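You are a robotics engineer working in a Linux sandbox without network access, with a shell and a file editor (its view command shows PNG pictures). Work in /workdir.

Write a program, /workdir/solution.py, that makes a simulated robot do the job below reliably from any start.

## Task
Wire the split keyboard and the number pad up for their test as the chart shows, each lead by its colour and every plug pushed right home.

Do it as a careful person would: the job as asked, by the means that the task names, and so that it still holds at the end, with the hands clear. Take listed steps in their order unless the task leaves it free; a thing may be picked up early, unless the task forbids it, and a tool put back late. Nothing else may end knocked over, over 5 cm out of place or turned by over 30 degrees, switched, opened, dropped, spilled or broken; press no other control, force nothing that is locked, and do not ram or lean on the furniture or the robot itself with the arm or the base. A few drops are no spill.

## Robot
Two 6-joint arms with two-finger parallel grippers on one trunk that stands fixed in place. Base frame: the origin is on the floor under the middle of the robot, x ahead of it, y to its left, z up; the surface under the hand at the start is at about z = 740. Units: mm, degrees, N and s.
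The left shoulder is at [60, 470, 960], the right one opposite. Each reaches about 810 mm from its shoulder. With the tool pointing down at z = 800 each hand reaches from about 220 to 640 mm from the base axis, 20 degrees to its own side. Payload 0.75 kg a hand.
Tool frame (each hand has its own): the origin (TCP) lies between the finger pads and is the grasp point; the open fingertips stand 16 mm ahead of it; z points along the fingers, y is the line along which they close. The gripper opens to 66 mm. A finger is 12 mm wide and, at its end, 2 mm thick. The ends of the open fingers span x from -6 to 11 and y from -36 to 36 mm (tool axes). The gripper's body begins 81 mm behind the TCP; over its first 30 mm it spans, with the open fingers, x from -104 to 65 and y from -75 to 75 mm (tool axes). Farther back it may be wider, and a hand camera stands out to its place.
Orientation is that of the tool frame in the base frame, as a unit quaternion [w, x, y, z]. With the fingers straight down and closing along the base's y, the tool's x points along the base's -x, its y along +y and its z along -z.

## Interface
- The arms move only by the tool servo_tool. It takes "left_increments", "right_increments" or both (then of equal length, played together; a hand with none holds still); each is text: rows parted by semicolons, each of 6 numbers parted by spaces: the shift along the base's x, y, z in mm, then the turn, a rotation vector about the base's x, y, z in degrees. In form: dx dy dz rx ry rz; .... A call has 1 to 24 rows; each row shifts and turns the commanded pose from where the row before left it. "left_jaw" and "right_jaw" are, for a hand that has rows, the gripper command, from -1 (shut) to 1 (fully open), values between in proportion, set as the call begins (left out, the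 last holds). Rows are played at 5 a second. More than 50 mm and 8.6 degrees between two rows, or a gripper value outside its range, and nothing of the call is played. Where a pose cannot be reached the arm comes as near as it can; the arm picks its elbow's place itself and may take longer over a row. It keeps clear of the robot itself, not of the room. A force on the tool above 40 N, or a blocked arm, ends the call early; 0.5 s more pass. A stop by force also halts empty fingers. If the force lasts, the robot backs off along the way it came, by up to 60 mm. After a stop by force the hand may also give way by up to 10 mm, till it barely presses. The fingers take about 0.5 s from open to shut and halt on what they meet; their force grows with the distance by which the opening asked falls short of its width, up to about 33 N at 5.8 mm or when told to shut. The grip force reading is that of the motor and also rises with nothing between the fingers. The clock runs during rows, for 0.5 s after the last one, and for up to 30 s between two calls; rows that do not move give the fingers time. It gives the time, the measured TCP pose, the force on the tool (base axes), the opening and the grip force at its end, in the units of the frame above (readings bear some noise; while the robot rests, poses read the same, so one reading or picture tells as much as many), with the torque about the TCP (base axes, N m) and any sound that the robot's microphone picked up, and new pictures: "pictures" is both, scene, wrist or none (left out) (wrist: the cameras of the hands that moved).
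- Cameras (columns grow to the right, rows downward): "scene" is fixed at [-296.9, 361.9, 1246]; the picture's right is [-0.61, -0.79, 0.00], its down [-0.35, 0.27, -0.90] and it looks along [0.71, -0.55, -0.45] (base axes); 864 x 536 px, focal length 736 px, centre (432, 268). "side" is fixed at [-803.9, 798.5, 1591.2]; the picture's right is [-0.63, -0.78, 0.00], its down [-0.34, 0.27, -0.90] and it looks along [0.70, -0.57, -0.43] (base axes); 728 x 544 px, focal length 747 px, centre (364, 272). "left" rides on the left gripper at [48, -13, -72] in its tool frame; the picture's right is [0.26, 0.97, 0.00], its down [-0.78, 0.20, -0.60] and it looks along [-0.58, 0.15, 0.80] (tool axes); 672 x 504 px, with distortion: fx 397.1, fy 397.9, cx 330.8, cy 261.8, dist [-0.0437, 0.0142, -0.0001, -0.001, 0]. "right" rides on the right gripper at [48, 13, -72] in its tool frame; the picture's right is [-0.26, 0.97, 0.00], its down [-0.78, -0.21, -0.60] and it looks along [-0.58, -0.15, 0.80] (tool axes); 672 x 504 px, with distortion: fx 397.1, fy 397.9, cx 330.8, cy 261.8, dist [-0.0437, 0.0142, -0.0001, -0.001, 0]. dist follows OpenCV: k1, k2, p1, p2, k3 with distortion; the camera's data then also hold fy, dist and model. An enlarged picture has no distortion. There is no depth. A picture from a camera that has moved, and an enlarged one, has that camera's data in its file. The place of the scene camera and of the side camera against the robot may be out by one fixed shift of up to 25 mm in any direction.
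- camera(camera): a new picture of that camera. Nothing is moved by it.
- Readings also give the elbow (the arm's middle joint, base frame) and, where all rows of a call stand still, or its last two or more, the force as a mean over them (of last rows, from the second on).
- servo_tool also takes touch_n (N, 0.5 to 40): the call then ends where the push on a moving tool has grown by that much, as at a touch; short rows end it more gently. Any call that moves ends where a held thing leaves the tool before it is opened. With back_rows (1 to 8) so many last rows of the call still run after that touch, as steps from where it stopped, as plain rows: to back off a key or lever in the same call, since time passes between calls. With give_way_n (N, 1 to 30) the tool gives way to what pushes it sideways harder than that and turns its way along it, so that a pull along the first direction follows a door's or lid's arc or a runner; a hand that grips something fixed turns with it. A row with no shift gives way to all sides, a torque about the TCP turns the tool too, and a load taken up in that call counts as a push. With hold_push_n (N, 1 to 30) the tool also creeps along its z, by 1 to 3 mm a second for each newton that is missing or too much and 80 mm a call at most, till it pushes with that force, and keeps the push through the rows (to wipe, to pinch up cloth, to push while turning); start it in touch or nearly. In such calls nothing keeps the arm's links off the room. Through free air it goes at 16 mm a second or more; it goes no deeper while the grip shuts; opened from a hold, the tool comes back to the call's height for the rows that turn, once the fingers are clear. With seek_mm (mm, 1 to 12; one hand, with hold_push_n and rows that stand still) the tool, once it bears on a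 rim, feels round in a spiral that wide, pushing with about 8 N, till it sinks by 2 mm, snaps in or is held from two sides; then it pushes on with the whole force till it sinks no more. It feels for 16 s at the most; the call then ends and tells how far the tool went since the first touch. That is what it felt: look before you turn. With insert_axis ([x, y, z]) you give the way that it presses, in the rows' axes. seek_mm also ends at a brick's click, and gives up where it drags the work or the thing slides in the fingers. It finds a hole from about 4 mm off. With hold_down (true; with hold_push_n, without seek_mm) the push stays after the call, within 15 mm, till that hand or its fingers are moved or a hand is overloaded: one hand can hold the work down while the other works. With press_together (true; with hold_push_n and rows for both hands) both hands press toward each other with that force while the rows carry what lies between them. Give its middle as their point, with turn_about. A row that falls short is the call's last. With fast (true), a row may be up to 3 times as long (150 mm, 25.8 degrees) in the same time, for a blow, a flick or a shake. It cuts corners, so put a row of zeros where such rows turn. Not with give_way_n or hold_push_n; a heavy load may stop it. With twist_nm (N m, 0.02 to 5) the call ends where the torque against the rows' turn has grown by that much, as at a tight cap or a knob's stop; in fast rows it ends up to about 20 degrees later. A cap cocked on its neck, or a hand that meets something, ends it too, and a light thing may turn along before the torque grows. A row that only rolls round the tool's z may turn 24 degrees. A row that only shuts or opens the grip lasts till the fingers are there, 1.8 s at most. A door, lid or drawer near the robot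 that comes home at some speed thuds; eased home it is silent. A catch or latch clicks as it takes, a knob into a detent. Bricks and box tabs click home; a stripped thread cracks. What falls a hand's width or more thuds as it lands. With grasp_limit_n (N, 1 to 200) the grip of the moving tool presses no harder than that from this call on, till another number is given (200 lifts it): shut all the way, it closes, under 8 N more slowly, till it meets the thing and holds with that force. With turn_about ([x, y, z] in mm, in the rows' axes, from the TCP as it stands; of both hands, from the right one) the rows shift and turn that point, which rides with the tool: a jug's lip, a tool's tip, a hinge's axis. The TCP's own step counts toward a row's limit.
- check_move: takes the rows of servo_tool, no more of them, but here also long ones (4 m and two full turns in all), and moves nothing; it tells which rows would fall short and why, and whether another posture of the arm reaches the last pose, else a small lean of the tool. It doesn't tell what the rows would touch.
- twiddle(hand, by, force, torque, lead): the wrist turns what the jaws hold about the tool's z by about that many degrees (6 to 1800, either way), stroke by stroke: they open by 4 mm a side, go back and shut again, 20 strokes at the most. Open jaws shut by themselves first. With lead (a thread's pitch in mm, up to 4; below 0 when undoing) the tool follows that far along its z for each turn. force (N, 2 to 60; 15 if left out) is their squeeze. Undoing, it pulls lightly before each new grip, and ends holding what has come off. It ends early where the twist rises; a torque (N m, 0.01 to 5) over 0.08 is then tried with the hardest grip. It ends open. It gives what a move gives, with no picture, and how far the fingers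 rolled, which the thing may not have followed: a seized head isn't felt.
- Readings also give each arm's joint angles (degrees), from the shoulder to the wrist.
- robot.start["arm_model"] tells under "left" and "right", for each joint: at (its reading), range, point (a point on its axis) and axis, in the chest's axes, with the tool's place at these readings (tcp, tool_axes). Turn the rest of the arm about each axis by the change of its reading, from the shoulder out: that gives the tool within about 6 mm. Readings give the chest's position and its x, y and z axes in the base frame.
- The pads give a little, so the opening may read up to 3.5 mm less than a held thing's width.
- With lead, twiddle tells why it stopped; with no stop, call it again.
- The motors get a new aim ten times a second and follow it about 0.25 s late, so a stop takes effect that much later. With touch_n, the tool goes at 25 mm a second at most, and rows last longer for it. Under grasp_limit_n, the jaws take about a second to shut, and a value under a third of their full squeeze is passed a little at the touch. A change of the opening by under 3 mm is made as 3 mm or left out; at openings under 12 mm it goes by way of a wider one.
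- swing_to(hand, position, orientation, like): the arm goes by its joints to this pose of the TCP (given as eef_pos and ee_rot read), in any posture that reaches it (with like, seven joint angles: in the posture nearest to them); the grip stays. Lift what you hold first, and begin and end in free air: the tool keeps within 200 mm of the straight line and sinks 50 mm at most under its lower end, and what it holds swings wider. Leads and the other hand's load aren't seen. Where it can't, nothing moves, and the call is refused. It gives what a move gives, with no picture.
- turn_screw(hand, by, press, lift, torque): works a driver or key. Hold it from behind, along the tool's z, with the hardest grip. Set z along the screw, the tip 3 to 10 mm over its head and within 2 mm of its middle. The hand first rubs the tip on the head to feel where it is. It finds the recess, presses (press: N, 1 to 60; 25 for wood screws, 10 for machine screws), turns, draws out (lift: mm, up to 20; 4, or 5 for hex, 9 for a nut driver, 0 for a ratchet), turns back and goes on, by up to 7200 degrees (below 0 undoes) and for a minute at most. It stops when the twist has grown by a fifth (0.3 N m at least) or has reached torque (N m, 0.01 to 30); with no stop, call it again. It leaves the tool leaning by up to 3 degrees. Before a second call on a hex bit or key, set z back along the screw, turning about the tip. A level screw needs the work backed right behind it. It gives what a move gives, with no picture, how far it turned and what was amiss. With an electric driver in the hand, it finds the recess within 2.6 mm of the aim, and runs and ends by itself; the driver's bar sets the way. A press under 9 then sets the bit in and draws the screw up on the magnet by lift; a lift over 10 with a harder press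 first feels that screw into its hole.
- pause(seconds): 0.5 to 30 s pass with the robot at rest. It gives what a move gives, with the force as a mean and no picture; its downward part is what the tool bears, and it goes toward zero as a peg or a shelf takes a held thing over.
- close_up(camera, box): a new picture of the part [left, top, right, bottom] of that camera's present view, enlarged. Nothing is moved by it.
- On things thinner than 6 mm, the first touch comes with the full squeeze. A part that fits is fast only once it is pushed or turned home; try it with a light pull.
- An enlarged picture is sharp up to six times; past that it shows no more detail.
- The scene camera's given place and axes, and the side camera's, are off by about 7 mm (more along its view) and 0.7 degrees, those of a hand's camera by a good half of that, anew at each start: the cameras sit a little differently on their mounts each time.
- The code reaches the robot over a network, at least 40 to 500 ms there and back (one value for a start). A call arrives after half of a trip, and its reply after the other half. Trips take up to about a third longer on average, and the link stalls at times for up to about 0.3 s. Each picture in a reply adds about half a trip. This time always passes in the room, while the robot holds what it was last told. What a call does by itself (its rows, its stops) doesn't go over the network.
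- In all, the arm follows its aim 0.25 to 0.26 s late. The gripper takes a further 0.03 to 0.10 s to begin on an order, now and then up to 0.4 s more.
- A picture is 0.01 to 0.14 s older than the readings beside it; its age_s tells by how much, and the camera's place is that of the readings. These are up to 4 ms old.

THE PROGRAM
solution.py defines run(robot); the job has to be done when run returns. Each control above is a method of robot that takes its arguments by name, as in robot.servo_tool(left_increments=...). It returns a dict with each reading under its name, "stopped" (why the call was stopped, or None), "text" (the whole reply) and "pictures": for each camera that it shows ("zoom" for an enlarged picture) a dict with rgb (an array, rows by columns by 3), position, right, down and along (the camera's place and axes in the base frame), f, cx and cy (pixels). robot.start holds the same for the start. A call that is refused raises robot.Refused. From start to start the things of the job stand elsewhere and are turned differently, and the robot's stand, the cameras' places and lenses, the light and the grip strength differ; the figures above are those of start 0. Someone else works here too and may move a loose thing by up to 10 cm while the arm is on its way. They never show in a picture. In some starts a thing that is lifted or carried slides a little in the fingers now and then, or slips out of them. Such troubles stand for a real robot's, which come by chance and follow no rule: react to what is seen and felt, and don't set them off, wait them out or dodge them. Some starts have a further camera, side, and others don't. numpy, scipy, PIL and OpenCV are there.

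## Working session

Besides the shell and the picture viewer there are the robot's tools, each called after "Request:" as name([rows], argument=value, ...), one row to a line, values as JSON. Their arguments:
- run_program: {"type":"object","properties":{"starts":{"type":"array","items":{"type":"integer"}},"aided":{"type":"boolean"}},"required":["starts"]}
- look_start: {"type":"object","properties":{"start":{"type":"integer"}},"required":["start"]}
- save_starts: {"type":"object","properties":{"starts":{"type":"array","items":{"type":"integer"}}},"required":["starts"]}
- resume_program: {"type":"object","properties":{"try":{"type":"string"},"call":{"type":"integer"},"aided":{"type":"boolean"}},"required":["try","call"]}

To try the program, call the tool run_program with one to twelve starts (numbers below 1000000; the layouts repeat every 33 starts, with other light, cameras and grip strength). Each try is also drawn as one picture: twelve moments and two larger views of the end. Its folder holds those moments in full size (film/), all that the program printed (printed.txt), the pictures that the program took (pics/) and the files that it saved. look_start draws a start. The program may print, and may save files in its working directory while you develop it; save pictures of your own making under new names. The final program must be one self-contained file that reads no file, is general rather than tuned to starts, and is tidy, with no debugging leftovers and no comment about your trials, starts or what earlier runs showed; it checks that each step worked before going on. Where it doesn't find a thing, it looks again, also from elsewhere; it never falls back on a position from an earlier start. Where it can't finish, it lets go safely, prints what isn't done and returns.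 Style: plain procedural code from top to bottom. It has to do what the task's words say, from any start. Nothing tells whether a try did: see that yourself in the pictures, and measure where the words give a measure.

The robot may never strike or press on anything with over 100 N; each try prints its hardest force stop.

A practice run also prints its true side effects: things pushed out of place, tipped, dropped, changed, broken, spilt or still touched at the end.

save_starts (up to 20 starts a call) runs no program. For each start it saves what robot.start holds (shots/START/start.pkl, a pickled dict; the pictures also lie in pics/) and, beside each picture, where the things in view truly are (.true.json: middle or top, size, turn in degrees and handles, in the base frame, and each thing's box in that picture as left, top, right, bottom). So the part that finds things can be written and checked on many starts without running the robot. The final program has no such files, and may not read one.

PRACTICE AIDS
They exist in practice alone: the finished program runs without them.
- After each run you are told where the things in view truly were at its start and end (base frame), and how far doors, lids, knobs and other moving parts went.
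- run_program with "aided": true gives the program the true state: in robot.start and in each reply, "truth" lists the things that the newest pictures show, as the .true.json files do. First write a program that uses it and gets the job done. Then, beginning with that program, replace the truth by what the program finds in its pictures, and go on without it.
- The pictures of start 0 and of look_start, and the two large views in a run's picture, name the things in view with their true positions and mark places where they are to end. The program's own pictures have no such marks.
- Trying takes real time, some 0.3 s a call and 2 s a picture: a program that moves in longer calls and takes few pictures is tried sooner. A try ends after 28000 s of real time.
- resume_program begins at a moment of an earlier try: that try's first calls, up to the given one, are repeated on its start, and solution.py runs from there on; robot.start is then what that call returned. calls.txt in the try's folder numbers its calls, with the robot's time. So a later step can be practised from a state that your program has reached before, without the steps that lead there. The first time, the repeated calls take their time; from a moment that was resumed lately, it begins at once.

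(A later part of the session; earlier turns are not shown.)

```bash
cd /workdir; sed -n 1,520p tmp/built.py
```

```text
"""Wires the split keyboard and the number pad up for their test, as the chart shows.

All seeing is done with the hands' cameras. Lengths are in millimetres; a pose is a 4 x 4 matrix in the base frame.
"""
import itertools

import cv2
import numpy as np
from numpy.linalg import inv as inverse, norm
from PIL import Image, ImageDraw, ImageFont
from scipy.spatial.transform import Rotation


# ---------------------------------------------------------------- geometry and pictures


def turn(vector):
    return Rotation.from_rotvec(vector).as_matrix()


def turn_vector(matrix):
    return Rotation.from_matrix(matrix).as_rotvec()


def frame(axes=np.eye(3), origin=(0, 0, 0)):
    pose = np.eye(4)
    pose[:3, :3], pose[:3, 3] = axes, origin
    return pose


def nudge(step):
    """A small change of pose, from a shift and a rotation vector."""
    return frame(turn(step[3:]), step[:3])


def gap(start, end):
    """The step of the nudge that takes one frame to the other."""
    change = inverse(start) @ end
    return np.r_[change[:3, 3], turn_vector(change[:3, :3])]


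def place(pose, points):
    return np.asarray(points, float) @ pose[:3, :3].T + pose[:3, 3]


def moved(pose, shift):
    return frame(pose[:3, :3], pose[:3, 3] + shift)


def heading(pose):
    """The turn of a hand or a plug about the vertical, in degrees."""
    return np.degrees(np.arctan2(-pose[0, 1], pose[1, 1]))


def solve(misses, step, doubt, rounds=4):
    """Robust least squares: misses gives rows of errors in units of their noise; step is expected within doubt of zero."""
    for _ in range(rounds):
        now = misses(step)
        slope = np.stack([(misses(step + 1e-3 * unit) - now).ravel() * 1e3 for unit in np.diag(doubt)], 1)
        change = np.zeros(len(step))
        for width in (8, 4, 2):
            left = now + (slope @ change).reshape(now.shape)
            weighted = slope.T * np.repeat(1 / (1 + (left ** 2).sum(1) / width ** 2), now.shape[1])
            change = -np.linalg.solve(weighted @ slope + np.eye(len(step)), weighted @ now.ravel() + step / doubt)
        step = step + change * doubt
    return step


def make_view(picture):
    """A picture with its camera's data; 'clear' is 1 where nothing on the hand hides the view."""
    rgb = picture['rgb'].astype(np.float32)
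    axes = np.array([picture['right'], picture['down'], picture['along']]).T
    return {'rgb': rgb, 'soft': cv2.GaussianBlur(rgb, (0, 0), 1.0), 'grey': rgb.mean(axis=2),
            'clear': np.ones(rgb.shape[:2], np.float32),
            'pose': frame(Rotation.from_matrix(axes).as_matrix(), picture['position']),
            'focal': np.array([picture['f'], picture.get('fy', picture['f'])]),
            'centre': np.array([picture['cx'], picture['cy']]),
            'dist': np.array(picture.get('dist', np.zeros(5)), float)}


def pixels(view, points):
    local = place(inverse(view['pose']), points)
    flat = np.clip(local[..., :2] / np.maximum(local[..., 2:], 1.0), -2, 2)
    x, y = flat[..., 0], flat[..., 1]
    k1, k2, p1, p2, k3 = view['dist']
    r2 = x * x + y * y
    radial = 1 + r2 * (k1 + r2 * (k2 + r2 * k3))
    bent = np.stack([x * radial + 2 * p1 * x * y + p2 * (r2 + 2 * x * x),
                     y * radial + p1 * (r2 + 2 * y * y) + 2 * p2 * x * y], -1)
    return bent * view['focal'] + view['centre']


def sample(image, spots):
    return cv2.remap(image, spots.astype(np.float32), None, cv2.INTER_LINEAR)


def hiding(view, solids, margin):
    """The view, less what these convex solids hide; the margin is in millimetres at the fingertips."""
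    hidden = np.zeros(view['clear'].shape, np.uint8)
    for corners in solids:
        cv2.fillConvexPoly(hidden, cv2.convexHull(np.int32(np.round(pixels(view, corners)))), 1)
    size = 2 * int(margin * view['focal'][0] / 95) + 1
    return {**view, 'clear': view['clear'] * (cv2.dilate(hidden, np.ones((size, size))) == 0)}


def straight_edges(view, far):
    """The long straight edges over the table up to x = far: the normals of their planes through the camera, and their lengths."""
    grey = np.uint8(np.clip(view['grey'] * 120 / np.median(view['grey']), 0, 255))
    ends = cv2.createLineSegmentDetector().detect(grey)[0].reshape(-1, 2, 2)
    flat = cv2.undistortPoints(((ends - view['centre']) / view['focal']).reshape(-1, 1, 2), np.eye(3), view['dist'])
    rays = np.dstack([flat.reshape(-1, 2, 2), np.ones((len(ends), 2))]) @ view['pose'][:3, :3].T
    eye, middles, lengths = view['pose'][:3, 3], rays.mean(1), norm(ends[:, 0] - ends[:, 1], axis=1)
    keep = (lengths > 25) & (middles[:, 0] * (eye[2] - 800) < middles[:, 2] * (eye[0] - far))
    keep &= sample(cv2.erode(view['clear'], np.ones((7, 7))), ends.mean(1)[:, None])[:, 0] > 0.99
    normals = np.cross(rays[keep, 0], rays[keep, 1])
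    return normals / norm(normals, axis=1)[:, None], lengths[keep]


# ---------------------------------------------------------------- the faces of the devices
# A face's frame: origin in its middle, level with the sockets; x into the device, z up.
# Sockets: kind and place across. Words: place across and down, width, height. Screws and plate: half their width.

MOUTHS = {'small jack': (4.7, 4.7), 'large jack': (7.6, 7.6), 'power': (6.7, 6.7),
          'narrow usb': (9.6, 3.7), 'wide usb': (13.2, 5.7)}
FACES = {
    'right half': {'sockets': {'LINK': ('small jack', 35)}, 'screws': 55,
                   'words': [('LINK', 20.05, -0.22, 13.8, 4.5)]},
    'left half': {'sockets': {'LINK': ('small jack', -35), 'USB': ('narrow usb', 35)}, 'screws': 55,
                  'words': [('LINK', -19.7, -0.22, 13.8, 4.5), ('USB', 20.1, -0.22, 13.6, 4.6)]},
    'number pad': {'sockets': {'USB': ('narrow usb', 10)}, 'screws': 41,
                   'words': [('USB', -5.15, -0.22, 13.6, 4.6)]},
    'tester': {'sockets': {'PAD': ('wide usb', -72), 'KEYS': ('wide usb', -24),
                           'MIC': ('large jack', 24), 'POWER': ('power', 72)}, 'plate': 96,
               'words': [('PAD', -71.8, -15.3, 21.4, 7.6), ('KEYS', -23.9, -15.3, 28.7, 7.8),
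                         ('MIC', 23.9, -15.3, 19.1, 7.8), ('POWER', 71.9, -15.2, 32.2, 6.2),
                         ('KEY', -50.4, 25, 23.9, 8.3), ('MATRIX', -12, 25, 44.9, 8.3), ('TESTER', 38.5, 25, 48, 8.3)]},
    'microphone': {'sockets': {'OUT': ('large jack', 0)}, 'plate': 28.05,
                   'words': [('OUT', 0.05, -15.3, 23, 7.8), ('MICROPHONE', -0.2, 25.05, 49.9, 5.4)]},
    'supply': {'sockets': {'OUT': ('power', 0)}, 'plate': 31,
               'words': [('OUT', 0.05, -15.3, 23, 7.8), ('SUPPLY', -8, 25.2, 37.5, 6.8)]},
}
FINE = 6.0  # pixels a millimetre, in pictures of a face


def on_face(across, down, depth=0.0):
    return np.array([depth, -across, -down], float)


def face_marks(device):
    """What there is to know a face by: for each mark its name, its centre, its look and how exactly it can be placed."""
    face, marks = FACES[device], []

    def add(name, centre, ink, error):
        look = -cv2.GaussianBlur(ink.astype(np.float32), (0, 0), 0.25 * FINE)
        marks.append({'name': name, 'centre': centre, 'look': look, 'error': error})

    def canvas(width, height):
        return np.meshgrid(*[np.arange(-int(size * FINE / 2), int(size * FINE / 2) + 1) / FINE for size in (width, height)])

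    def soft(inside):
        return np.clip(inside * FINE + 0.5, 0, 1)

    def oval(width, height, margin):
        u, v = canvas(width + 2 * margin, height + 2 * margin)
        return soft((1 - np.hypot(2 * u / width, 2 * v / height)) * height / 2)

    for text, across, down, width, height in face['words']:
        sheet = Image.new('L', (90 * len(text), 130))
        ImageDraw.Draw(sheet).text((10, 10), text, 255, ImageFont.load_default(80), stroke_width=2)
        size = (int(width * FINE / 2) * 2 + 1, int(height * FINE / 2) * 2 + 1)
        ink = np.array(sheet.crop(sheet.getbbox()).resize(size, Image.BOX)) / 255
        add('word', on_face(across, down), np.pad(ink, int(1.5 * FINE)), 0.2)
    for kind, across in face['sockets'].values():
        width, height = MOUTHS[kind]
        u, v = canvas(width + 4, height + 4)
        slot = soft(width / 2 - abs(u)) * soft(height / 2 - abs(v))
        add('mouth', on_face(across, 0), slot if 'usb' in kind else oval(width, height, 2), 0.06)
    if 'screws' in face:
        for side in (-1, 1):
            add('screw', on_face(side * face['screws'], -11.65, 5), oval(4.5, 3.5, 1.3), 0.15)
    else:
        u, v = canvas(8, 8)
        for side, (level, end) in itertools.product((-1, 1), ((-24.1, -1), (33.65, 1))):
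            add('corner', on_face(side * (face['plate'] - 2), level), 1 - soft(2 - side * u) * soft(2 - end * v), 0.1)
    return marks


def flatten(view, layer, face, centre, half_size, density=FINE):
    """A layer of the view as it falls on a plane parallel to the face, around a centre."""
    u, v = np.meshgrid(*[np.arange(-half, half + 1) / density for half in half_size])
    return sample(view[layer], pixels(view, place(face, centre + np.stack([0 * u, -u, -v], -1))))


def half_size_of(mark):
    return np.array(mark['look'].shape[::-1]) // 2


def view_of(views, face, mark):
    """The first of the views that shows the mark, or None."""
    return next((view for view in views
                 if flatten(view, 'clear', face, mark['centre'], half_size_of(mark) // 3, FINE / 3).mean() > 0.9), None)


def likeness(view, face, mark, reach, density=FINE):
    """How like the mark the picture is, for each shift within reach."""
    half = np.ceil(half_size_of(mark) * density / FINE).astype(int)
    look = cv2.resize(mark['look'], tuple(2 * half + 1), interpolation=cv2.INTER_AREA)
    seen = flatten(view, 'grey', face, mark['centre'], half + np.round(np.array(reach) * density).astype(int), density)
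    contrast = cv2.matchTemplate(seen, look - look.mean(), cv2.TM_CCORR) / (look.std() * look.size)
    return cv2.matchTemplate(seen, look, cv2.TM_CCOEFF_NORMED) * np.clip(contrast / 3, 0, 1)


def peak(score):
    """Where a map of scores is highest, counted from its middle, and how high."""
    row, column = np.unravel_index(np.argmax(score), score.shape)
    at = np.array([column, row], float)
    for axis, line in enumerate((score[row], score[:, column])):
        i = int(at[axis])
        if 0 < i < len(line) - 1:
            at[axis] += 0.5 * (line[i - 1] - line[i + 1]) / (line[i - 1] - 2 * line[i] + line[i + 1] - 1e-9)
    return at - np.array(score.shape[::-1]) // 2, score[row, column]


def vote(view, face, marks, reach, density=1.5):
    """The face, slid in its plane to where most of its marks are seen, and how strongly they agree."""
    slack = np.ones((3, 3))
    total = sum(cv2.dilate(np.clip(likeness(view, face, mark, reach, density) - 0.3, 0, 1) ** 2, slack) * mark['look'].size ** 0.25
                for mark in marks)
    shift, score = peak(cv2.blur(total, slack.shape))
    return face @ frame(origin=on_face(*shift / density)), score


def fit_face(views, face, marks, reaches, least, doubt, prior=None):
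    """The face's pose from its marks, in views from one place; also the marks that agree, with their scores, and how many are in view."""
    prior = face if prior is None else prior
    eye = views[0]['pose'][:3, 3]
    for reach in reaches:
        shown = [(mark, view) for mark in marks if (view := view_of(views, face, mark))]
        found = [(mark, *peak(likeness(view, face, mark, (reach, reach)))) for mark, view in shown]
        found = [(mark, shift / FINE, score) for mark, shift, score in found if score > least]
        if not found:
            return face, [], len(shown)
        centres = np.array([mark['centre'] for mark, _, _ in found])
        errors = np.array([[mark['error'] * max(1, reach)] for mark, _, _ in found])
        seen = place(face, [mark['centre'] + on_face(*shift) for mark, shift, _ in found])

        def misses(step):
            back = inverse(prior @ nudge(step))
            start, rays = place(back, eye), (seen - eye) @ back[:3, :3].T
            return (centres - start - rays * (centres[:, :1] - start[0]) / rays[:, :1])[:, 1:]

        step = solve(lambda step: misses(step) / errors, gap(prior, face), doubt)
        face = prior @ nudge(step)
    return face, [(mark, score) for (mark, _, score), miss in zip(found, misses(step)) if norm(miss) < 0.7], len(shown)


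def seek_face(view, marks, guess, spread):
    """Searches for a face within a spread (depth, across, down) of a guess. Gives its pose and a quality from 0 to 1."""
    ray = guess[:3, 3] - view['pose'][:3, 3]
    steps = int(np.ceil(spread[0] / ray[0] / 0.07))
    tried = [vote(view, moved(guess, ray * (np.exp(0.07 * step) - 1)) @ frame(turn([roll, 0, 0])), marks, spread[1:])
             for step in range(-steps, steps + 1) for roll in np.radians([-6, -3, 0, 3, 6])]
    fits = []
    for face, _ in sorted(tried, key=lambda trial: -trial[1])[:4]:
        face, found, shown = fit_face([view], face, marks, (3, 2, 5, 1), 0.55, np.r_[20, 20, 20, np.radians([1, 1, 4])], frame(origin=face[:3, 3]))
        fits.append((face, sum(score for _, score in found) / max(shown, 3.5, 0.5 * len(marks))))
    return max(fits, key=lambda fit: fit[1])


def face_patches(views, face, marks):
    """The marks as small pieces of the picture of a face, to know it again by when the fingers hide most of it."""
    patches = []
    for mark in marks:
        wide, high = half_size_of(mark)
        pieces = max(1, round(wide / (3.5 * FINE))) if mark['name'] == 'word' else 1
        for piece in range(pieces):
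            patch = {**mark, 'centre': mark['centre'] + on_face((2 * piece + 1 - pieces) * wide / pieces / FINE, 0),
                     'look': mark['look'][:, :2 * (wide // pieces) + 1]}
            view = view_of(views, face, patch)
            seen = flatten(view, 'grey', face, patch['centre'], half_size_of(patch)) if view else np.zeros(1)
            if seen.std() > 2 and seen.min() > 0:
                patches.append({**patch, 'look': seen, 'error': min(mark['error'], 0.1)})
            elif pieces == 1:
                patches.append({**mark, 'error': 0.2})
    return patches


# ---------------------------------------------------------------- the plugs
# A plug's frame: origin in its shoulder, where the pin leaves the body; x toward the tip, z up.

TABLE = 740.0
BODY, BOOT = 28.0, 10.0  # the lengths of a plug's body and of the boot behind it
MIDDLE = np.array([-BODY / 2, 0, 0])
CORD = 4.5  # the thickness of a lead
ON_EDGE = ' on edge'  # a flat plug that stands on its narrow side counts as a kind of its own
BODIES = {'small jack': (10.87, 10.87), 'large jack': (14.83, 14.83), 'power': (11.86, 11.86),  # width, height
          'narrow usb': (15, 8.9), 'narrow usb on edge': (8.9, 15), 'wide usb': (16, 9.9), 'wide usb on edge': (9.9, 16)}
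PINS = {'small jack': (14, 3.4, 3.4), 'large jack': (30, 6.25, 6.25), 'power': (9.5, 5.5, 5.5),  # length, width, height
        'narrow usb': (6.5, 8.3, 2.6), 'narrow usb on edge': (6.5, 2.6, 8.3), 'wide usb': (9, 12, 4.6), 'wide usb on edge': (9, 4.6, 12)}
LEADS = {'black': 353, 'white': 334, 'yellow': 332, 'blue': 481, 'red': 308}  # how far apart the middles of a lead's plugs can lie
TINTS = {'red': (1, -1, 0), 'yellow': (0, 1, -1), 'blue': (-1, 0, 1),
         'white': (1 / 3, 1 / 3, 1 / 3), 'black': (-1 / 3, -1 / 3, -1 / 3)}  # mixes of red, green and blue that grow with each colour


def plug_parts(kind):
    """The corner points of the convex parts of a plug: body, boot and pin."""
    (width, height), (length, broad, thick) = BODIES[kind], PINS[kind]
    angles = np.radians(np.arange(0, 360, 15) + 7.5)
    circle = np.stack([np.cos(angles), np.sin(angles)], 1)

    def ring(x, width, height, radius):
        return np.c_[np.full(len(angles), x), np.sign(circle) * [width / 2 - radius, height / 2 - radius] + radius * circle]

    flat = 'usb' in kind
    bevel = 1.4 if flat else 1.1
    body = [ring(x, width - 2 * less, height - 2 * less, (bevel if flat else width / 2) - less)
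            for depth, less in ((0, bevel), (0.3 * bevel, 0.3 * bevel), (bevel, 0)) for x in (-depth, depth - BODY)]
    boot = [ring(x, 2 * radius, 2 * radius, radius) for x, radius in ((-BODY, 3.8), (-BODY - BOOT, 2.8))]
    pin = [ring(x, broad - 2 * less, thick - 2 * less, 0.1 if flat else broad / 2 - less)
           for x, less in ((0, 0), (length - 2, 0), (length, 0.7 if flat else 0.25 * broad))]
    return [np.vstack(part) for part in (body, boot, pin)]


def outline(view, pose, parts, spacing):
    """Points on the visible outline of a plug, their outward directions in the picture, and which lie on the pin."""
    shown = [pixels(view, place(pose, part)).astype(np.float32) for part in parts]
    hulls = [cv2.convexHull(spots, returnPoints=False)[:, 0] for spots in shown]
    rims = [spots[hull] for spots, hull in zip(shown, hulls)]
    from_ahead = place(inverse(pose), view['pose'][:3, 3])[0] > 0
    rows = []
    for index, (part, hull, rim) in enumerate(zip(parts, hulls, rims)):
        covers = rims[:1] if index else rims[1:2 + from_ahead]
        ring = np.vstack([rim, rim[:1]])
        run = np.r_[0, np.cumsum(norm(np.diff(ring, axis=0), axis=1))]
        for at in np.arange(spacing / 2, run[-1], spacing):
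            k = np.searchsorted(run, at) - 1
            share = (at - run[k]) / (run[k + 1] - run[k])
            out = (ring[k + 1] - ring[k])[::-1] * [1, -1] / (run[k + 1] - run[k])
            probe = tuple(map(float, ring[k] + share * (ring[k + 1] - ring[k]) + 2 * out))
            point = part[hull[k]] * (1 - share) + part[hull[(k + 1) % len(hull)]] * share
            if point[0] > 0.5 - BODY - BOOT and all(cv2.pointPolygonTest(cover, probe, False) < 0 for cover in covers):
                rows.append(np.r_[point, out, index])
    rows = np.reshape(rows, (-1, 6))
    return rows[:, :3], rows[:, 3:5], rows[:, 5] == 2


def find_edges(view, colour, spots, outs, on_pin, reach):
    """For each point of an outline: where the nearest sharp edge lies, how sharp it is (0 to 1), and whether it is in view."""
    steps = np.arange(-int(reach) - 2, int(reach) + 3)
    sides = np.stack([-outs[:, 1], outs[:, 0]], 1)
    grid = spots[:, None] + steps[None, :, None] * outs[:, None]
    rgb = np.mean([cv2.remap(view['soft'], (grid + k * sides[:, None]).astype(np.float32), None, cv2.INTER_LINEAR,
                             borderMode=cv2.BORDER_REPLICATE) for k in (-3, -1.5, 0, 1.5, 3)], 0)
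    level, own = rgb.mean(2), rgb @ TINTS[colour]
    fall = np.where(on_pin[:, None], abs(level[:, :-2] - level[:, 2:]), own[:, :-2] - own[:, 2:]) / (level.mean(1, keepdims=True) + 15)
    crests = np.clip(fall[:, 1:-1], 0, None) * (fall[:, 1:-1] >= fall[:, :-2]) * (fall[:, 1:-1] > fall[:, 2:])
    best = np.argmax(np.sqrt(crests) * np.exp(-0.5 * (steps[2:-2] / reach) ** 2), 1)
    rows = np.arange(len(spots))
    before, at, after = (fall[rows, best + k] for k in range(3))
    offset = steps[2:-2][best] + np.clip(0.5 * (before - after) / (before - 2 * at + after - 1e-9), -1, 1)
    shown = sample(view['clear'], spots[:, None] + np.array([-3, 3])[:, None] * outs[:, None]).min(1) > 0.99
    return spots + outs * offset[:, None], shown * crests[rows, best] ** 2 / (crests[rows, best] ** 2 + 0.06 ** 2), shown


def fit_plug(view, kind, colour, guess, doubt):
    """The pose of a plug from its outline, and the share of that outline that the picture bears out."""
    parts, middle, step = plug_parts(kind), frame(origin=MIDDLE), np.zeros(6)

    def posed(step):
        return guess @ middle @ nudge(step) @ inverse(middle)

    def offsets(step):
        return ((pixels(view, place(posed(step), points)) - edges) * outs).sum(1) / scale

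    for reach in (3, 2, 1.5, 1, 0.6, 0.4):
        scale = view['focal'][0] / norm(posed(step)[:3, 3] - view['pose'][:3, 3])
        points, outs, on_pin = outline(view, posed(step), parts, 1.2 * scale)
        if len(points) < 8:
            return guess, 0.0
        edges, sharp, shown = find_edges(view, colour, pixels(view, place(posed(step), points)), outs, on_pin, max(2, reach * scale))
        weight = sharp * np.where(on_pin, 0.6 if 'usb' in kind else 0.3, 1) / (reach / 4)
        step = solve(lambda step: (offsets(step) * weight)[:, None], step, doubt, 2)
    return posed(step), (sharp * np.exp(-0.5 * (offsets(step) / max(0.25, 0.9 / scale)) ** 2)).sum() / max(shown.sum(), 0.3 * len(shown))


def table_map(view, plane, low, high, density=1):
    """The view as it falls on a part of a frame's x-y plane (rows along x), and where it is clear."""
    x, y = np.meshgrid(*[np.arange(start, end, 1 / density) for start, end in zip(low, high)], indexing='ij')
    spots = pixels(view, place(plane, np.stack([x, y, 0 * x], -1)))
    return sample(view['rgb'], spots), cv2.erode(np.float32(sample(view['clear'], spots) > 0.99), np.ones((3, 3)))


def colour_share(rgb, clear, colour):
    """From 0 to 1: whether a pixel of a map of the table may have a lead's colour."""
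    light = rgb.mean(2)
    if colour not in ('white', 'black'):
        return clear * np.clip((rgb @ TINTS[colour] / (light + 8) - (0.5 if colour == 'red' else 0.3)) / 0.2, 0, 1)
    plain = clear * np.clip((0.45 - np.ptp(rgb, axis=2) / (light + 15)) / 0.1, 0, 1)
    sign = 1 if colour == 'white' else -1
    even = cv2.morphologyEx(clear * sign * np.log((cv2.blur(light, (3, 3)) + 8) / (np.median(light) + 8)), cv2.MORPH_CLOSE, np.ones((7, 7)))
    return plain * np.clip((cv2.morphologyEx(even, cv2.MORPH_TOPHAT, np.ones((35, 35))) - 0.08) / 0.15, 0, 1)


def spot_plugs(view, kind, colour, low, high):
    """Where plugs of a colour seem to lie in a part of the table: (score, pose), the best first."""
    width, height = BODIES[kind]
    level, eye = TABLE + height / 2, view['pose'][:3, 3]
    rgb, clear = table_map(view, frame(origin=(0, 0, level)), low, high)
    own = np.float32(colour_share(rgb, clear, colour))
    seeds = 2 * np.argwhere(cv2.blur(own, (5, 5))[::2, ::2] > 0.6)
    if not len(seeds):
        return []
    rgb = cv2.GaussianBlur(rgb, (0, 0), 0.7)
    light = rgb.mean(2)
    rise = np.stack(np.gradient(rgb @ TINTS[colour]), -1) * (clear / (light + 10))[..., None]
    rise -= cv2.GaussianBlur(np.clip(rise, -0.05, 0.05), (0, 0), 3)  # shadows have soft edges
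    rise = cv2.GaussianBlur(np.float32(rise / np.hypot(norm(rise, axis=2, keepdims=True), 0.05)), (0, 0), 0.8)
    layers, nearby = np.dstack([rise, own, 1 - clear]), cv2.dilate(cv2.blur(own, (3, 3)), np.ones((15, 15)))
    # Edges of the plug seen from above: place along it, half-width there, half-height there; ends have a half-width of zero.
    end = BODY / 2
    edges = [(x, width / 2, height / 2) for x in np.linspace(3 - end, end - 3, 5)]
    edges += [(-end - x, radius, radius) for x, radius in ((6, 3.2), (14, CORD / 2), (20, CORD / 2))]
    slopes, yaws = (seeds + low - eye[:2]) / (eye[2] - level), np.radians(np.arange(0, 360, 6))
    scores = np.zeros((len(seeds), len(yaws)))
    for k, yaw in enumerate(yaws):
        along, across = turn([0, 0, yaw])[:2, :2].T

        def at(points, image=layers):
            return sample(image, (seeds[:, None] + points)[..., ::-1])

        def falling(points, out):
            seen = at(points)
            return np.clip(-seen[..., :2] @ out, 0, 1) + 0.25 * seen[..., 3]

        x, side, top = np.transpose(edges)
        slant = abs(slopes @ across)[:, None]
        reach = np.where((side != top) & ('usb' in kind), side + 0.8 * top * slant, np.hypot(side, top * slant))
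        flanks = [falling(x[:, None] * along + sign * reach[..., None] * across, sign * across) for sign in (-1, 1)]
        reach = end + 0.3 * height * abs(slopes @ along)[:, None, None]
        corners = np.outer((-1, 1), across) * (width / 2 - 2)
        ends = [falling(sign * reach * along + corners, sign * along).mean(1) for sign in (-1, 1)]
        filled = at(np.outer((-9, -3, 3, 9), along))[..., 2:].sum(2).mean(1)
        cord = at(np.outer((-1, 1), along) * (end + 42), nearby) @ (1, -1)
        parts = [flank[:, :5].mean(1) for flank in flanks] + [np.mean(flanks, (0, 2), where=np.arange(8) > 4), np.mean(ends, 0)]
        scores[:, k] = np.prod(parts, 0) ** 0.25 * filled * (1 + 0.1 * cord)
        if colour == 'black':  # only its bright pin tells it from a shadow or a gap
            lights = at(np.outer((end + 4, end + 4, end + 4, -6, 0, 6), along) + np.outer((0, -6, 6, 0, 0, 0), across), light) + 10
            scores[:, k] *= np.interp(lights[:, 0] / lights[:, 3:].mean(1), (1.1, 1.7), (0.6, 1))
            scores[:, k] *= np.interp(lights[:, 0] / lights[:, 1:3].max(1), (0.9, 1.2), (1, 1.2))
    best, found = scores.max(1), []
    for index in np.argsort(-best)[:np.sum(best > 0.3)]:
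        if all(norm(seeds[index] - seeds[other]) > 16 for other in found):
            found.append(index)
    return [(best[k], frame(turn([0, 0, yaws[scores[k].argmax()]]), np.r_[seeds[k] + low, level]) @ frame(origin=-MIDDLE))
            for k in found]


def level_frame(pose):
    return frame(turn([0, 0, np.radians(heading(pose))]), pose[:3, 3])


def roll_of(pose):
    """The turn of a plug about its own axis, in degrees."""
    return np.degrees(np.arctan2(pose[2, 1], pose[2, 2]))


def clutter_around(plug, views):
    """The points, in a plug's level frame, where other things have sharp edges; the first view that shows a place counts."""
    parts = [place(plug['pose'], part) for part in plug_parts(plug['kind'])]
    sharp, known = False, False
    for view in views:
        rgb, clear = table_map(hiding(view, parts, 0.4), level_frame(plug['pose']), (-160, -120), (60, 120), 2)
        steep = 2 * np.hypot(*np.gradient(np.log(cv2.GaussianBlur(rgb, (0, 0), 0.7) + 12), axis=(0, 1))).max(2)
        clear = cv2.erode(clear, np.ones((2, 2))) > 0
        sharp, known = np.where(known, sharp, clear & (steep > 0.2)), known | clear
    return np.argwhere(sharp) / 2 + (-160, -120)


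def cover_on(view, kind, pose):
    """For each small spot of a plug's back that shows another colour, how far it lies behind the shoulder."""
    width, height = BODIES[kind]
    rgb, clear = table_map(view, pose @ frame(origin=(0, 0, 0.4 * height)), (2 - BODY, -0.35 * width), (-1.5, 0.35 * width), 2)
    shade = np.log(rgb + 25)
    shade -= np.median(shade[clear == clear.max()], 0)
    return BODY - 2 - np.nonzero(clear * ((np.ptp(shade, axis=2) > 0.52) | (abs(shade.mean(2)) > 0.75)))[0] / 2


def is_covered(cover, behind=0):
    """Whether another lead lies on a plug; with a grip this far behind its shoulder, so that the fingers would catch it."""
    return np.sum(cover > behind - 8) > 60


# ---------------------------------------------------------------- the fingers, in the tool frame

TOE, HEEL = np.array([-2.1, 0, 15.7]), np.array([7.6, 0, 16])  # the corners of a fingertip, far from the camera and near it
PINCH = np.array([2.75, 0, 11.5])  # where the axis of a held plug passes between the fingertips
FINGER = np.array([TOE, HEEL, (-2.1, 2.1, 15.7), (7.6, 2.1, 16), (-9, 1.9, -4), (11.9, 10.2, -4), (-9, 10, -4),
                   (-19.5, 4.8, -34), (-19.5, 23, -34), (16, 3.4, -24), (16.2, 18.3, -24),
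                   (-28, 7, -58), (-28, 36, -58), (20, 7, -50), (22, 36, -58)])  # y counts from its pad


def both_fingers(points, width):
    return [(points + (0, width / 2, 0)) * (1, side, 1) for side in (1, -1)]


def fit_mount(view, width):
    """The camera's true place on the hand, from the outline of the fingertips in a view given in the tool frame, and a quality."""
    near, far = both_fingers(FINGER[[[4, 0], [0, 1], [3, 5]]], width)
    lines = np.vstack([near, far[:, ::-1]])
    points = (lines[:, :1] + np.diff(lines, axis=1) * np.linspace(0.1, 0.9, 12)[:, None]).reshape(-1, 3)
    along = np.diff(pixels(view, lines), axis=1)[:, 0]
    outs = np.repeat(along[:, ::-1] * [1, -1] / norm(along, axis=1)[:, None], 12, 0)
    local = place(inverse(view['pose']), points)
    shifts = np.mgrid[-11:11.1:0.8, -11:11.1:0.8, -18:18.1:2].reshape(3, -1).T
    spots = pixels(view, place(view['pose'], local + shifts[:, None]))
    light = np.log(view['soft'].mean(2) + 8)
    contrast = np.clip(sample(light, spots + 3 * outs) - sample(light, spots - 3 * outs), -0.2, 0.2).mean(1)
    step = np.r_[shifts[contrast.argmax()], 0, 0, 0]

    def seen(step):
```

```bash
cd /workdir; sed -n 520,960p tmp/built.py
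```

```text
    def seen(step):
        return pixels(view, place(view['pose'] @ nudge(step), local))

    def misses(step):
        return (((seen(step) - edges) * outs).sum(1) * sharp * 4 / reach)[:, None]

    for reach in (6, 4, 3):
        edges, sharp, _ = find_edges(view, 'black', seen(step), outs, np.zeros(len(outs), bool), reach)
        step = solve(misses, step, np.r_[4, 4, 6, np.radians([0.3] * 3)], 2)
    return view['pose'] @ inverse(nudge(step)), np.mean(sharp * (abs(misses(step)[:, 0]) < 1))


# ---------------------------------------------------------------- moving the arms

DOWN = np.diag([-1.0, 1.0, -1.0])
JOINTS = [0, 1, 3, 4, 5, 6]  # which of the seven angles that are read belong to joints that move
SLACK = np.radians([0.5, 1.3, 0.9, 0.45, 0.35, 0.35])  # how far a joint's aim can swing before friction lets it follow
STIFFNESS = np.array([80, 250, 225, 55, 110, 35]) * 1000.0  # N mm a radian
WEIGHT = np.array([0, 0, 8.5])  # the joints sag as under this load on the tool
MISREAD = np.radians([0.7, 0.5, 0.7, 3, 2, 3])  # how far a joint may truly stand from its reading
DRIFT = np.r_[14, 14, 24, np.radians([3.5] * 3)]  # the most by which the aim that the robot holds may differ from the one counted
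REACH = 603.0  # how far the wrist can go from the shoulder
LEANT_BACK = np.radians(-32)  # the shoulder's angle beyond which the upper arm comes too near to the stand
LEAST_BEND = np.radians(8)  # of the wrist, as it is read
OPEN = 66.0
GRIPPER = np.array(list(itertools.product((-104, 57), (-75, 75), (-81, -111))))  # the corners of its body, in the tool frame
CAMERA = np.array([(68, -30, -62), (68, 30, -62)])


def hand_pose(position, yaw=0.0, tilt=0.0, lean=0.0):
    """Fingers down, tilted forward, leant to the side and then turned about the vertical (degrees)."""
    yaw, tilt, lean = np.radians([yaw, tilt, lean])
    return frame(turn([0, 0, yaw]) @ turn([lean, 0, 0]) @ turn([0, -tilt, 0]) @ DOWN, position)


def read_pose(reply, side):
    return frame(Rotation.from_quat(np.roll(reply[side + '_ee_rot'], -1)).as_matrix(), reply[side + '_eef_pos'])


def make_arm(robot, side):
    model, chest = robot.start['arm_model'][side], np.array(robot.start['chest position'])
    axes = np.array(model['axis'])[JOINTS]
    pose = read_pose(robot.start, side)
    mount = inverse(pose) @ make_view(robot.start['pictures'][side])['pose']
    arm = {'robot': robot, 'side': side, 'axes': axes / norm(axes, axis=1)[:, None],
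           'pivots': np.array(model['point'])[JOINTS] + chest, 'rest': np.radians(model['at'])[JOINTS],
           'limits': np.radians(model['range'])[JOINTS].T,
           'tool': frame(Rotation.from_matrix(np.array(model['tool_axes']).T).as_matrix(), model['tcp'] + chest),
           'aim': pose, 'drift': np.zeros(6), 'slack': SLACK, 'offsets': np.zeros(6), 'edges': [], 'least bend': LEAST_BEND, 'wall': -np.inf,
           'snapped': False, 'popped': False, 'stated mount': mount, 'mount': mount, 'view': make_view(robot.start['pictures'][side])}
    note(arm, robot.start)
    return arm


def note(arm, reply):
    """Takes over the readings of a reply. 'read' and 'aim' are poses as the robot counts them; 'pose' and 'joints' are corrected."""
    side = arm['side']
    arm['read'], arm['width'], arm['force'] = read_pose(reply, side), reply[side + '_width'], np.array(reply[side + '_force'])
    arm['joints'] = joints_for(arm, arm['read'], np.radians(reply[side + '_joint angles'])[JOINTS])[0] + arm['offsets']
    arm['pose'] = pose_for(arm, arm['joints'])[0]


def pose_for(arm, joints):
    """The tool's pose at these joint angles, and how it moves with each of them."""
    pose, axes, pivots = np.eye(4), [], []
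    for axis, pivot, swing in zip(arm['axes'], arm['pivots'], turn(arm['axes'] * (joints - arm['rest'])[:, None])):
        axes.append(pose[:3, :3] @ axis)
        pivots.append(place(pose, pivot))
        pose = pose @ frame(swing, pivot - swing @ pivot)
    pose = pose @ arm['tool']
    return pose, np.vstack([np.cross(axes, pose[:3, 3] - pivots).T, np.transpose(axes)])


def difference(start, end):
    """The shift and the turn from one pose to another, in the base's axes."""
    return np.r_[end[:3, 3] - start[:3, 3], turn_vector(end[:3, :3] @ start[:3, :3].T)]


def joints_for(arm, pose, joints):
    """The joint angles for a pose that lie nearest to the given ones, and whether they reach it."""
    scale = np.array([1, 1, 1, 200, 200, 200.0])
    for _ in range(50):
        now, slope = pose_for(arm, joints)
        miss, slope = difference(now, pose) * scale, slope * scale[:, None]
        if norm(miss) < 0.002:
            break
        damping = np.eye(6) * (1 + 10 * norm(miss))
        joints = np.clip(joints + np.linalg.solve(slope.T @ slope + damping, slope.T @ miss), *arm['limits'])
    return joints, norm(miss) < 0.1


def wrist_room(joints, least):
    """The angle by which the wrist could bend back before it has this least bend; near straight, it would spin round."""
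    return joints[4] * np.cos(joints[3]) + 9 * (joints[4] * np.sin(joints[3])) ** 2 - least


def bent(arm, pose, joints, least):
    """The pose, drawn in as far as the elbow needs and tilted back as far as the wrist needs, and its joint angles nearest to these."""
    out = place(pose @ inverse(arm['tool']), arm['pivots'][4]) - arm['pivots'][1]
    pose = moved(pose, min(0, np.sqrt(REACH ** 2 - out[2] ** 2) / norm(out[:2]) - 1) * out * (1, 1, 0))
    for _ in range(5):
        found = joints_for(arm, pose, joints)[0]
        if wrist_room(found, least) > -0.01:
            break
        pose = frame(turn(-0.7 * wrist_room(found, least) * pose_for(arm, found)[1][3:, 2]) @ pose[:3, :3], pose[:3, 3])
    return pose, found


def posture(arm, pose):
    """The joint angles for a pose, or None if a joint has no room there or the gripper would meet the stand or the wall."""
    x, y, _ = place(pose, GRIPPER).min(0)
    if x < (180 if pose[2, 3] < 800 else 150) or y < arm['wall'] + 5 or abs(heading(pose)) > 160:
        return None
    out, sense = pose[:3, 3] - arm['pivots'][0], arm['axes'][0, 2]
    swing = np.degrees(np.arctan2(out[1], out[0])) * sense
    joints, reached = joints_for(arm, pose, np.radians([swing, 30, 90, 0, 55, swing - sense * heading(pose)]))
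    room = np.minimum(joints - arm['limits'][0], arm['limits'][1] - joints).min()
    return joints if reached and room > np.radians(4) and joints[4] > 0 and joints[1] > LEANT_BACK else None


def can_reach(arm, pose):
    joints = posture(arm, pose)
    return joints is not None and wrist_room(joints, arm['least bend']) > np.radians(2)


def route(start, end, stride):
    """Evenly spaced poses up to end; the hand turns about the vertical by way of straight ahead."""
    yaws = np.radians([heading(start), heading(end)])
    first, last = (turn([0, 0, -yaw]) @ pose[:3, :3] for yaw, pose in zip(yaws, (start, end)))
    rest, shift = turn_vector(last @ first.T), end[:3, 3] - start[:3, 3]
    count = int(max(norm(shift) / stride, np.degrees(abs(yaws[1] - yaws[0]) + norm(rest)) / 8)) + 1
    return [frame(turn([0, 0, np.interp(share, (0, 1), yaws)]) @ turn(share * rest) @ first, start[:3, 3] + share * shift)
            for share in np.arange(1, count + 1) / count]


def play(arm, poses, opening=None, **options):
    """Plays the poses as rows. Gives the reply of the last call."""
    side = arm['side']
    if opening is not None:
        options[side + '_jaw'] = float(np.clip(2 * opening / OPEN - 1, -1, 1))
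    for first in range(0, len(poses), 24):
        part = [arm['aim']] + poses[first:first + 24]
        rows = [difference(a, b) * [1, 1, 1, *np.degrees([1, 1, 1])] for a, b in zip(part, part[1:])]
        options[side + '_increments'] = '; '.join(' '.join('%.4f' % value for value in row) for row in rows)
        reply = arm['robot'].servo_tool(**options)
        note(arm, reply)
        halted = reply['stopped'] or 'out of reach' in reply['text']
        arm['aim'] = arm['read'] if halted else part[-1]
        arm['snapped'] |= 'snap' in reply['text']
        arm['popped'] |= 'pop' in reply['text']
        if halted:
            reply['stopped'] = halted
            break
    return reply


def drifted(pose, drift):
    """A pose shifted along the base's axes and turned about its own."""
    return frame(pose[:3, :3] @ turn(drift[3:]), pose[:3, 3] + drift[:3])


def aim_for(arm, joints, change, push=(0, 0, 0)):
    """What to command so that the soft joints, coming by this change, rest at these angles and give this push."""
    sag = (WEIGHT + push) @ pose_for(arm, joints)[1][:3] / STIFFNESS
    way = np.clip(change / np.radians(0.08), -1, 1)
    return drifted(pose_for(arm, joints - arm['offsets'] + sag + way * arm['slack'] / 2)[0], arm['drift'])


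def learn_lag(arm, travel, change):
    """Learns from where the joints have come to rest, after this travel with this last change, how they lag behind their aim."""
    slope = pose_for(arm, arm['joints'])[1]
    aim = joints_for(arm, drifted(arm['aim'], -arm['drift']), arm['joints'])[0] + arm['offsets']
    lag = aim - arm['joints'] - WEIGHT @ slope[:3] / STIFFNESS
    way = np.where(abs(change) > np.radians(0.3), change, travel)
    followed = np.minimum(abs(travel), abs(way)) > np.radians(0.12)
    way = np.sign(np.where(followed, way, lag))
    error = (lag - way * arm['slack'] / 2) * (followed | (abs(lag) > arm['slack'] / 2))
    far = np.interp(np.degrees(abs(travel).max()), (3, 20), (0, 1))
    drift = arm['drift'] + np.r_[slope[:3] @ error, slope[3:] @ error @ arm['pose'][:3, :3]] * (0.4 + 0.6 * far)
    arm['drift'] = np.clip(drift, -DRIFT, DRIFT)
    arm['slack'] = np.clip(arm['slack'] + error * way * 0.5 * (1 - far), 0.6 * SLACK, 2.5 * SLACK)


def go(arm, *targets, opening=None, stride=45, push=(0, 0, 0), free=True):
    """Moves through the targets; in free air it learns from how the joints lag. Gives the reply."""
    poses, before, joints, start = [arm['aim']], arm['joints'], arm['joints'], arm['pose']
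    for target in targets:
        path = joints
        for pose in route(start, target, 100):
            coming, joints = joints, bent(arm, pose, joints, arm['least bend'])[1]
        change, start = joints - coming, target
        for pose in route(poses[-1], aim_for(arm, joints, change, push), stride):
            pose, path = bent(arm, pose, path, 0.7 * LEAST_BEND)
            poses += route(poses[-1], pose, 49)
    reply = play(arm, poses[1:] + poses[-1:], opening)
    if free and not reply['stopped']:
        learn_lag(arm, arm['joints'] - before, change)
    return reply


def settle(arm, target, within, tries=3, point=(0, 0, 0), **options):
    """Goes to the target and corrects till a point of the tool lies within so much along each axis. Tells whether the way was free."""
    for _ in range(tries):
        if go(arm, target, **options)['stopped']:
            return False
        miss = place(arm['pose'], point) - place(target, point)
        if (abs(miss) < within).all():
            break
    return norm(miss) < 9


def look(arm, point=None, zoom=1.0):
    """A picture of the hand's camera; with a point, enlarged around that."""
    side = arm['side']
    if point is None:
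        view = make_view(arm['robot'].camera(camera=side)['pictures'][side])
    else:
        size = np.array(arm['view']['grey'].shape[::-1])
        spot = pixels({**arm['view'], 'pose': arm['pose'] @ arm['mount']}, point)
        corner = np.clip(spot - size / zoom / 2, 0, size - size / zoom)
        box = [int(value) for value in np.r_[corner, corner + size / zoom]]
        view = make_view(arm['robot'].close_up(camera=side, box=box)['pictures']['zoom'])
    view['hand'] = view['pose'] @ inverse(arm['read'] @ arm['stated mount']) @ arm['pose']
    view['pose'] = view['hand'] @ arm['mount']
    view = hiding(view, [place(view['hand'], finger) for finger in both_fingers(FINGER, arm['width'])], 0.4)
    return view


def fit_offsets(arm):
    """How far the joints stand from their readings, by the edges seen so far: most run along the base's axes."""
    offsets = np.zeros(6)
    for width in np.radians([5, 3, 2, 1.2, 0.8, 0.5, 0.5, 0.4]):
        rows = [np.c_[np.eye(6), offsets] / MISREAD[:, None]]
        for joints, normals, lengths in arm['edges']:
            pose, slope = pose_for(arm, joints + offsets)
            normals = normals @ pose[:3, :3].T
            axes = np.eye(3)[abs(normals).argmin(1)]
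            misses = (normals * axes).sum(1)
            weights = np.sqrt(lengths / 100) / np.radians(1) / (1 + (misses / width) ** 2)
            rows.append(np.c_[np.cross(normals, axes) @ slope[3:], misses] * weights[:, None])
        rows = np.vstack(rows)
        offsets = offsets - np.linalg.lstsq(rows[:, :6], rows[:, 6], rcond=None)[0]
    return offsets


def look_square(arm, far):
    """A picture of the hand's camera, whose straight edges up to x = far are first used to correct the joints' readings."""
    view, joints = look(arm), arm['joints'] - arm['offsets']
    normals, lengths = straight_edges(view, far)
    arm['edges'].append((joints, normals @ view['hand'][:3, :3], lengths))
    arm['offsets'] = fit_offsets(arm)
    arm['joints'], arm['least bend'] = joints + arm['offsets'], LEAST_BEND + max(0, arm['offsets'][4])
    arm['pose'] = pose_for(arm, arm['joints'])[0]
    view.update(hand=arm['pose'], pose=arm['pose'] @ arm['mount'])
    return view


# ---------------------------------------------------------------- the devices

ROW = {'right half': (-8, 452, 0), 'left half': (0, 305, 0), 'number pad': (-8, 178, 0),
       'tester': (0, 0, 0), 'microphone': (0, -167, 0), 'supply': (0, -270, 0)}  # roughly where the faces stand, from the tester's
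BENCH = np.array([(-250, -420), (0, 580)])  # the corners of the table before the devices, likewise; a wall stands along its right end
SOCKET_HEIGHT = 780.0
CAPSULE = np.array([(30, 0, 55), (30, 0, 70), (30, 0, 85)])  # the part of the microphone that stands out above the row, from its face
PARK = {'left': (280, 330, 1000), 'right': (280, -470, 1000)}
CARRY = 825.0  # a height of the hand at which it clears the leads and the plugs that are in


def fly(arm, target, opening=None):
    """Takes the empty hand to a pose in free air, over all that lies between."""
    start = arm['pose']
    level = max(900.0, min(start[2, 3], target[2, 3]))
    near = norm(start[:2, 3] - target[:2, 3]) < 110 and abs(heading(start) - heading(target)) < 30
    over = [moved(pose, (0, max(0, arm['wall'] + 140 - pose[1, 3]), max(0, level - pose[2, 3]))) for pose in (start, target)]
    return go(arm, *[pose for pose, end in zip(over, (start, target)) if not near and norm(pose - end) > 5], target, opening=opening)


def take_arm(job, side):
    """Gives the arm of this side, with the other one out of its way."""
    other = job['arms']['right' if side == 'left' else 'left']
    if norm(other['pose'][:3, 3] - PARK[other['side']]) > 30:
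        fly(other, hand_pose(PARK[other['side']]))
    return job['arms'][side]


def calibrate(arm):
    """Finds where the camera sits on the hand, from the fingertips in the mean of some pictures of the table."""
    pictures = []
    for step in range(6):
        x, y, z = PARK[arm['side']]
        fly(arm, hand_pose((x + 20 * step, y - np.sign(y) * 50 * step, z - 20), 0, -15), OPEN)
        pictures.append(look(arm)['soft'])
        if step > 0:
            mount, quality = fit_mount({**arm['view'], 'soft': np.mean(pictures, 0), 'pose': arm['stated mount']}, arm['width'])
            if quality > 0.93 - 0.06 * step:
                arm['mount'] = mount
                return


def viewpoint(point, tilt):
    """The hand's pose for a look at a point of a face, such that the fingers hide only what is above it."""
    return hand_pose(point + (-30 - tilt, 0, 110 - tilt), 0, tilt)


def serving(job, point, leans=(0,)):
    """The arm, tilt and lean for work on a point near the faces: an arm that is stretched out, or a straight wrist, is hard to steer."""
    def merit(choice):
        side, tilt, lean = choice
        poses = (hand_pose(point + (-45, 0, 10), 0, tilt + 9, lean), hand_pose(point + (-20, 0, 10), 0, tilt, lean), viewpoint(point, tilt))
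        postures = [posture(job['arms'][side], pose) for pose in poses]
        if any(joints is None for joints in postures):
            return -200 - tilt - abs(lean) - abs(point[1] - PARK[side][1])
        bend, room = np.degrees([min(joints[2] for joints in postures), wrist_room(postures[0], job['arms'][side]['least bend'])])
        return min(bend, 70) + min(room, 3) - 0.4 * tilt - 0.2 * abs(lean) + 8 * (side == 'left')

    return max(itertools.product(PARK, (20, 25, 30), leans), key=merit)


def find_row(job):
    """Finds the tester, and from it roughly where the other devices stand. Tells whether it was found."""
    arm = take_arm(job, 'right')
    for x, y in itertools.product((280, 350, 220), (-260, -330, -190)):
        fly(arm, hand_pose((x, y, 920), 0, 10), OPEN)
        face, quality = seek_face(look(arm), face_marks('tester'), frame(origin=(x + 200, y, SOCKET_HEIGHT)), (110, 70, 40))
        job['places'] = {'tester': arm['pose'][:3, 3] - place(inverse(face), arm['pose'][:3, 3])}
        if quality > 0.5 and find_face(job, arm, 'tester', 0, 20):
            job['places'] = {device: job['places']['tester'] + shift for device, shift in ROW.items()}
            arm['wall'] = job['places']['tester'][1] + BENCH[0][1]
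            return True
    return False


def find_face(job, arm, device, across, tilt):
    """Looks at a device from before a point of its face. Gives the view from there and the face's pose, or None."""
    marks = face_marks(device)
    for back, spread in (((0, 0, 0), (35, 35, 25)), ((-70, 0, 40), (90, 110, 40)), ((-40, 50, 20), (80, 80, 30))):
        for _ in range(3):
            guess = frame(origin=job['places'][device])
            fly(arm, viewpoint(place(guess, on_face(across, 0)) + back, tilt), OPEN)
            view = look_square(arm, guess[0, 3] + 100)
            face, quality = seek_face(view, marks, guess, spread)
            if quality < 0.55:
                break
            job['places'][device] = face[:3, 3]
            if not any(back) and norm(face[:3, 3] - guess[:3, 3]) < 22:
                return view, face
            back, spread = (0, 0, 0), (20, 20, 20)
    return None


def push_to_rail(job, device):
    """Slides a keyboard back against the rail of its tray, which is to take the push on its plugs."""
    side, tilt, _ = serving(job, job['places'][device])
    arm, tilt = take_arm(job, side), max(tilt, 25)
    if find_face(job, arm, device, 0, tilt) is None:
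        return
    hand, force = hand_pose((0, 0, 0), 0, tilt), 7
    hand = moved(hand, job['places'][device] + (0, 0, 3) - place(hand, TOE))
    go(arm, moved(hand, (-25, 0, 10)), moved(hand, (-12, 0, 0)), opening=44)
    go(arm, hand, stride=6, free=False)
    slid = arm['pose'][0, 3] - hand[0, 3]
    for _ in range(20):
        lift = (force > 15) * force / 4  # its front feet may hang over the edge of the tray
        stopped = go(arm, moved(hand, (slid + 2, 0, 0)), stride=6, push=(force, 0, lift), free=False)['stopped']
        last, slid = slid, arm['pose'][0, 3] - hand[0, 3]
        force = force + 4 if slid < last + 2 else min(force, 11)
        if stopped or force > (23 if job['places'][device][0] + slid < job['places']['tester'][0] - 8 else 15):
            break
    job['places'][device] = job['places'][device] + (slid, 0, 0)
    go(arm, moved(hand, (slid - 12, 0, 0)), moved(hand, (slid - 50, 0, 70)))


def mouth_of(socket):
    return socket['face'] @ frame(origin=on_face(socket['across'], 0))


def shows_mouth(socket, found):
    return any(norm(mark['centre'] - on_face(socket['across'], 0)) < 1 for mark, _ in found)


def survey(job, socket):
    """Looks at a socket with the empty hand that is to serve it, and notes its pose and the look of the face around it."""
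    device, marks = socket['device'], face_marks(socket['device'])
    leans = (0,) if 'usb' in socket['kind'] else (0, -6, 6, -12, 12, -18, 18)
    side, tilt, lean = serving(job, job['places'][device] + on_face(socket['across'], 0), leans)
    arm = take_arm(job, side)
    seen = find_face(job, arm, device, socket['across'], tilt)
    if seen is None:
        return False
    view, face = seen
    views = [look(arm, place(face, on_face(socket['across'], 0)), 2.3), view]
    face = fit_face(views, face, marks, (2, 1.5, 1), 0.55, np.r_[10, 10, 10, np.radians([0.7, 0.5, 3])], frame(origin=face[:3, 3]))[0]
    socket.update(side=side, tilt=tilt, lean=lean, face=face, patches=face_patches(views, face, marks))
    return True


def face_again(arm, socket):
    """Looks at a surveyed socket and fits its face anew. Gives the enlarged view and whether the mouth is seen empty, or None."""
    fly(arm, viewpoint(mouth_of(socket)[:3, 3], socket['tilt']), OPEN)
    views, expected = [look(arm, mouth_of(socket)[:3, 3], 2.3), look(arm)], level_frame(socket['face'])
    start = vote(views[1], expected, socket['patches'], (15, 15), 3)[0]
    face, found, shown = fit_face(views, start, socket['patches'], (4, 1.5, 1), 0.7, np.r_[8, 5, 5, np.radians([0.7, 0.5, 2])], expected)
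    if len(found) < max(3, 0.3 * shown):
        return None
    socket['face'] = face
    return views[0], shows_mouth(socket, found)


def gap_at(socket, view):
    """How far the plug in a socket stands out, where the line of sight to it meets the socket's height, or None if none is seen."""
    mouth, length = mouth_of(socket), PINS[socket['kind']][0]
    fits = [fit_plug(view, socket['kind'], socket['colour'], mouth @ frame(origin=(-out, 0, 0)),
                     np.r_[4, np.r_[0.3, 0.3, np.radians([0.5, 1, 1])] * (1 + 2 * out / length)])
            for out in np.arange(0, length, 3)]
    pose, quality = max(fits, key=lambda fit: fit[1] * (norm(gap(mouth, fit[0])[1:3]) < 2.5))
    shoulder, eye = (place(inverse(mouth), each[:3, 3]) for each in (pose, view['pose']))
    return shoulder[2] * eye[0] / eye[2] - shoulder[0] if quality > 0.35 and norm(shoulder[1:]) < 2.5 else None


# ---------------------------------------------------------------- finding the plugs on the table

STANDS = list(itertools.product((-10, -24, 0), (460, 300, 120, -60, -240)))  # for overviews: the hand's tilt, its y from the tester's
# Trials in fitting a plug, the likeliest first: how it stands, its roll, the doubt of that and the doubt of its height.
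FLAT_TRIALS = (('', 0, 3, 10), ('', -35, 15, 10), ('', 35, 15, 10), (ON_EDGE, 0, 15, 10))
ROUND_TRIALS = (('', 0, 3, 10), ('', 0, 3, 0.5))


def bench(job):
    """The corners of the table before the devices."""
    return job['places']['tester'][:2] + BENCH


def middle_of(pose):
    return place(pose, MIDDLE)


def row_line(job, y):
    """How far ahead the devices' faces stand at this place along the row."""
    return np.min([np.where(abs(y - middle) < 76, x, job['places']['tester'][0]) for x, middle, _ in job['places'].values()], 0)
```

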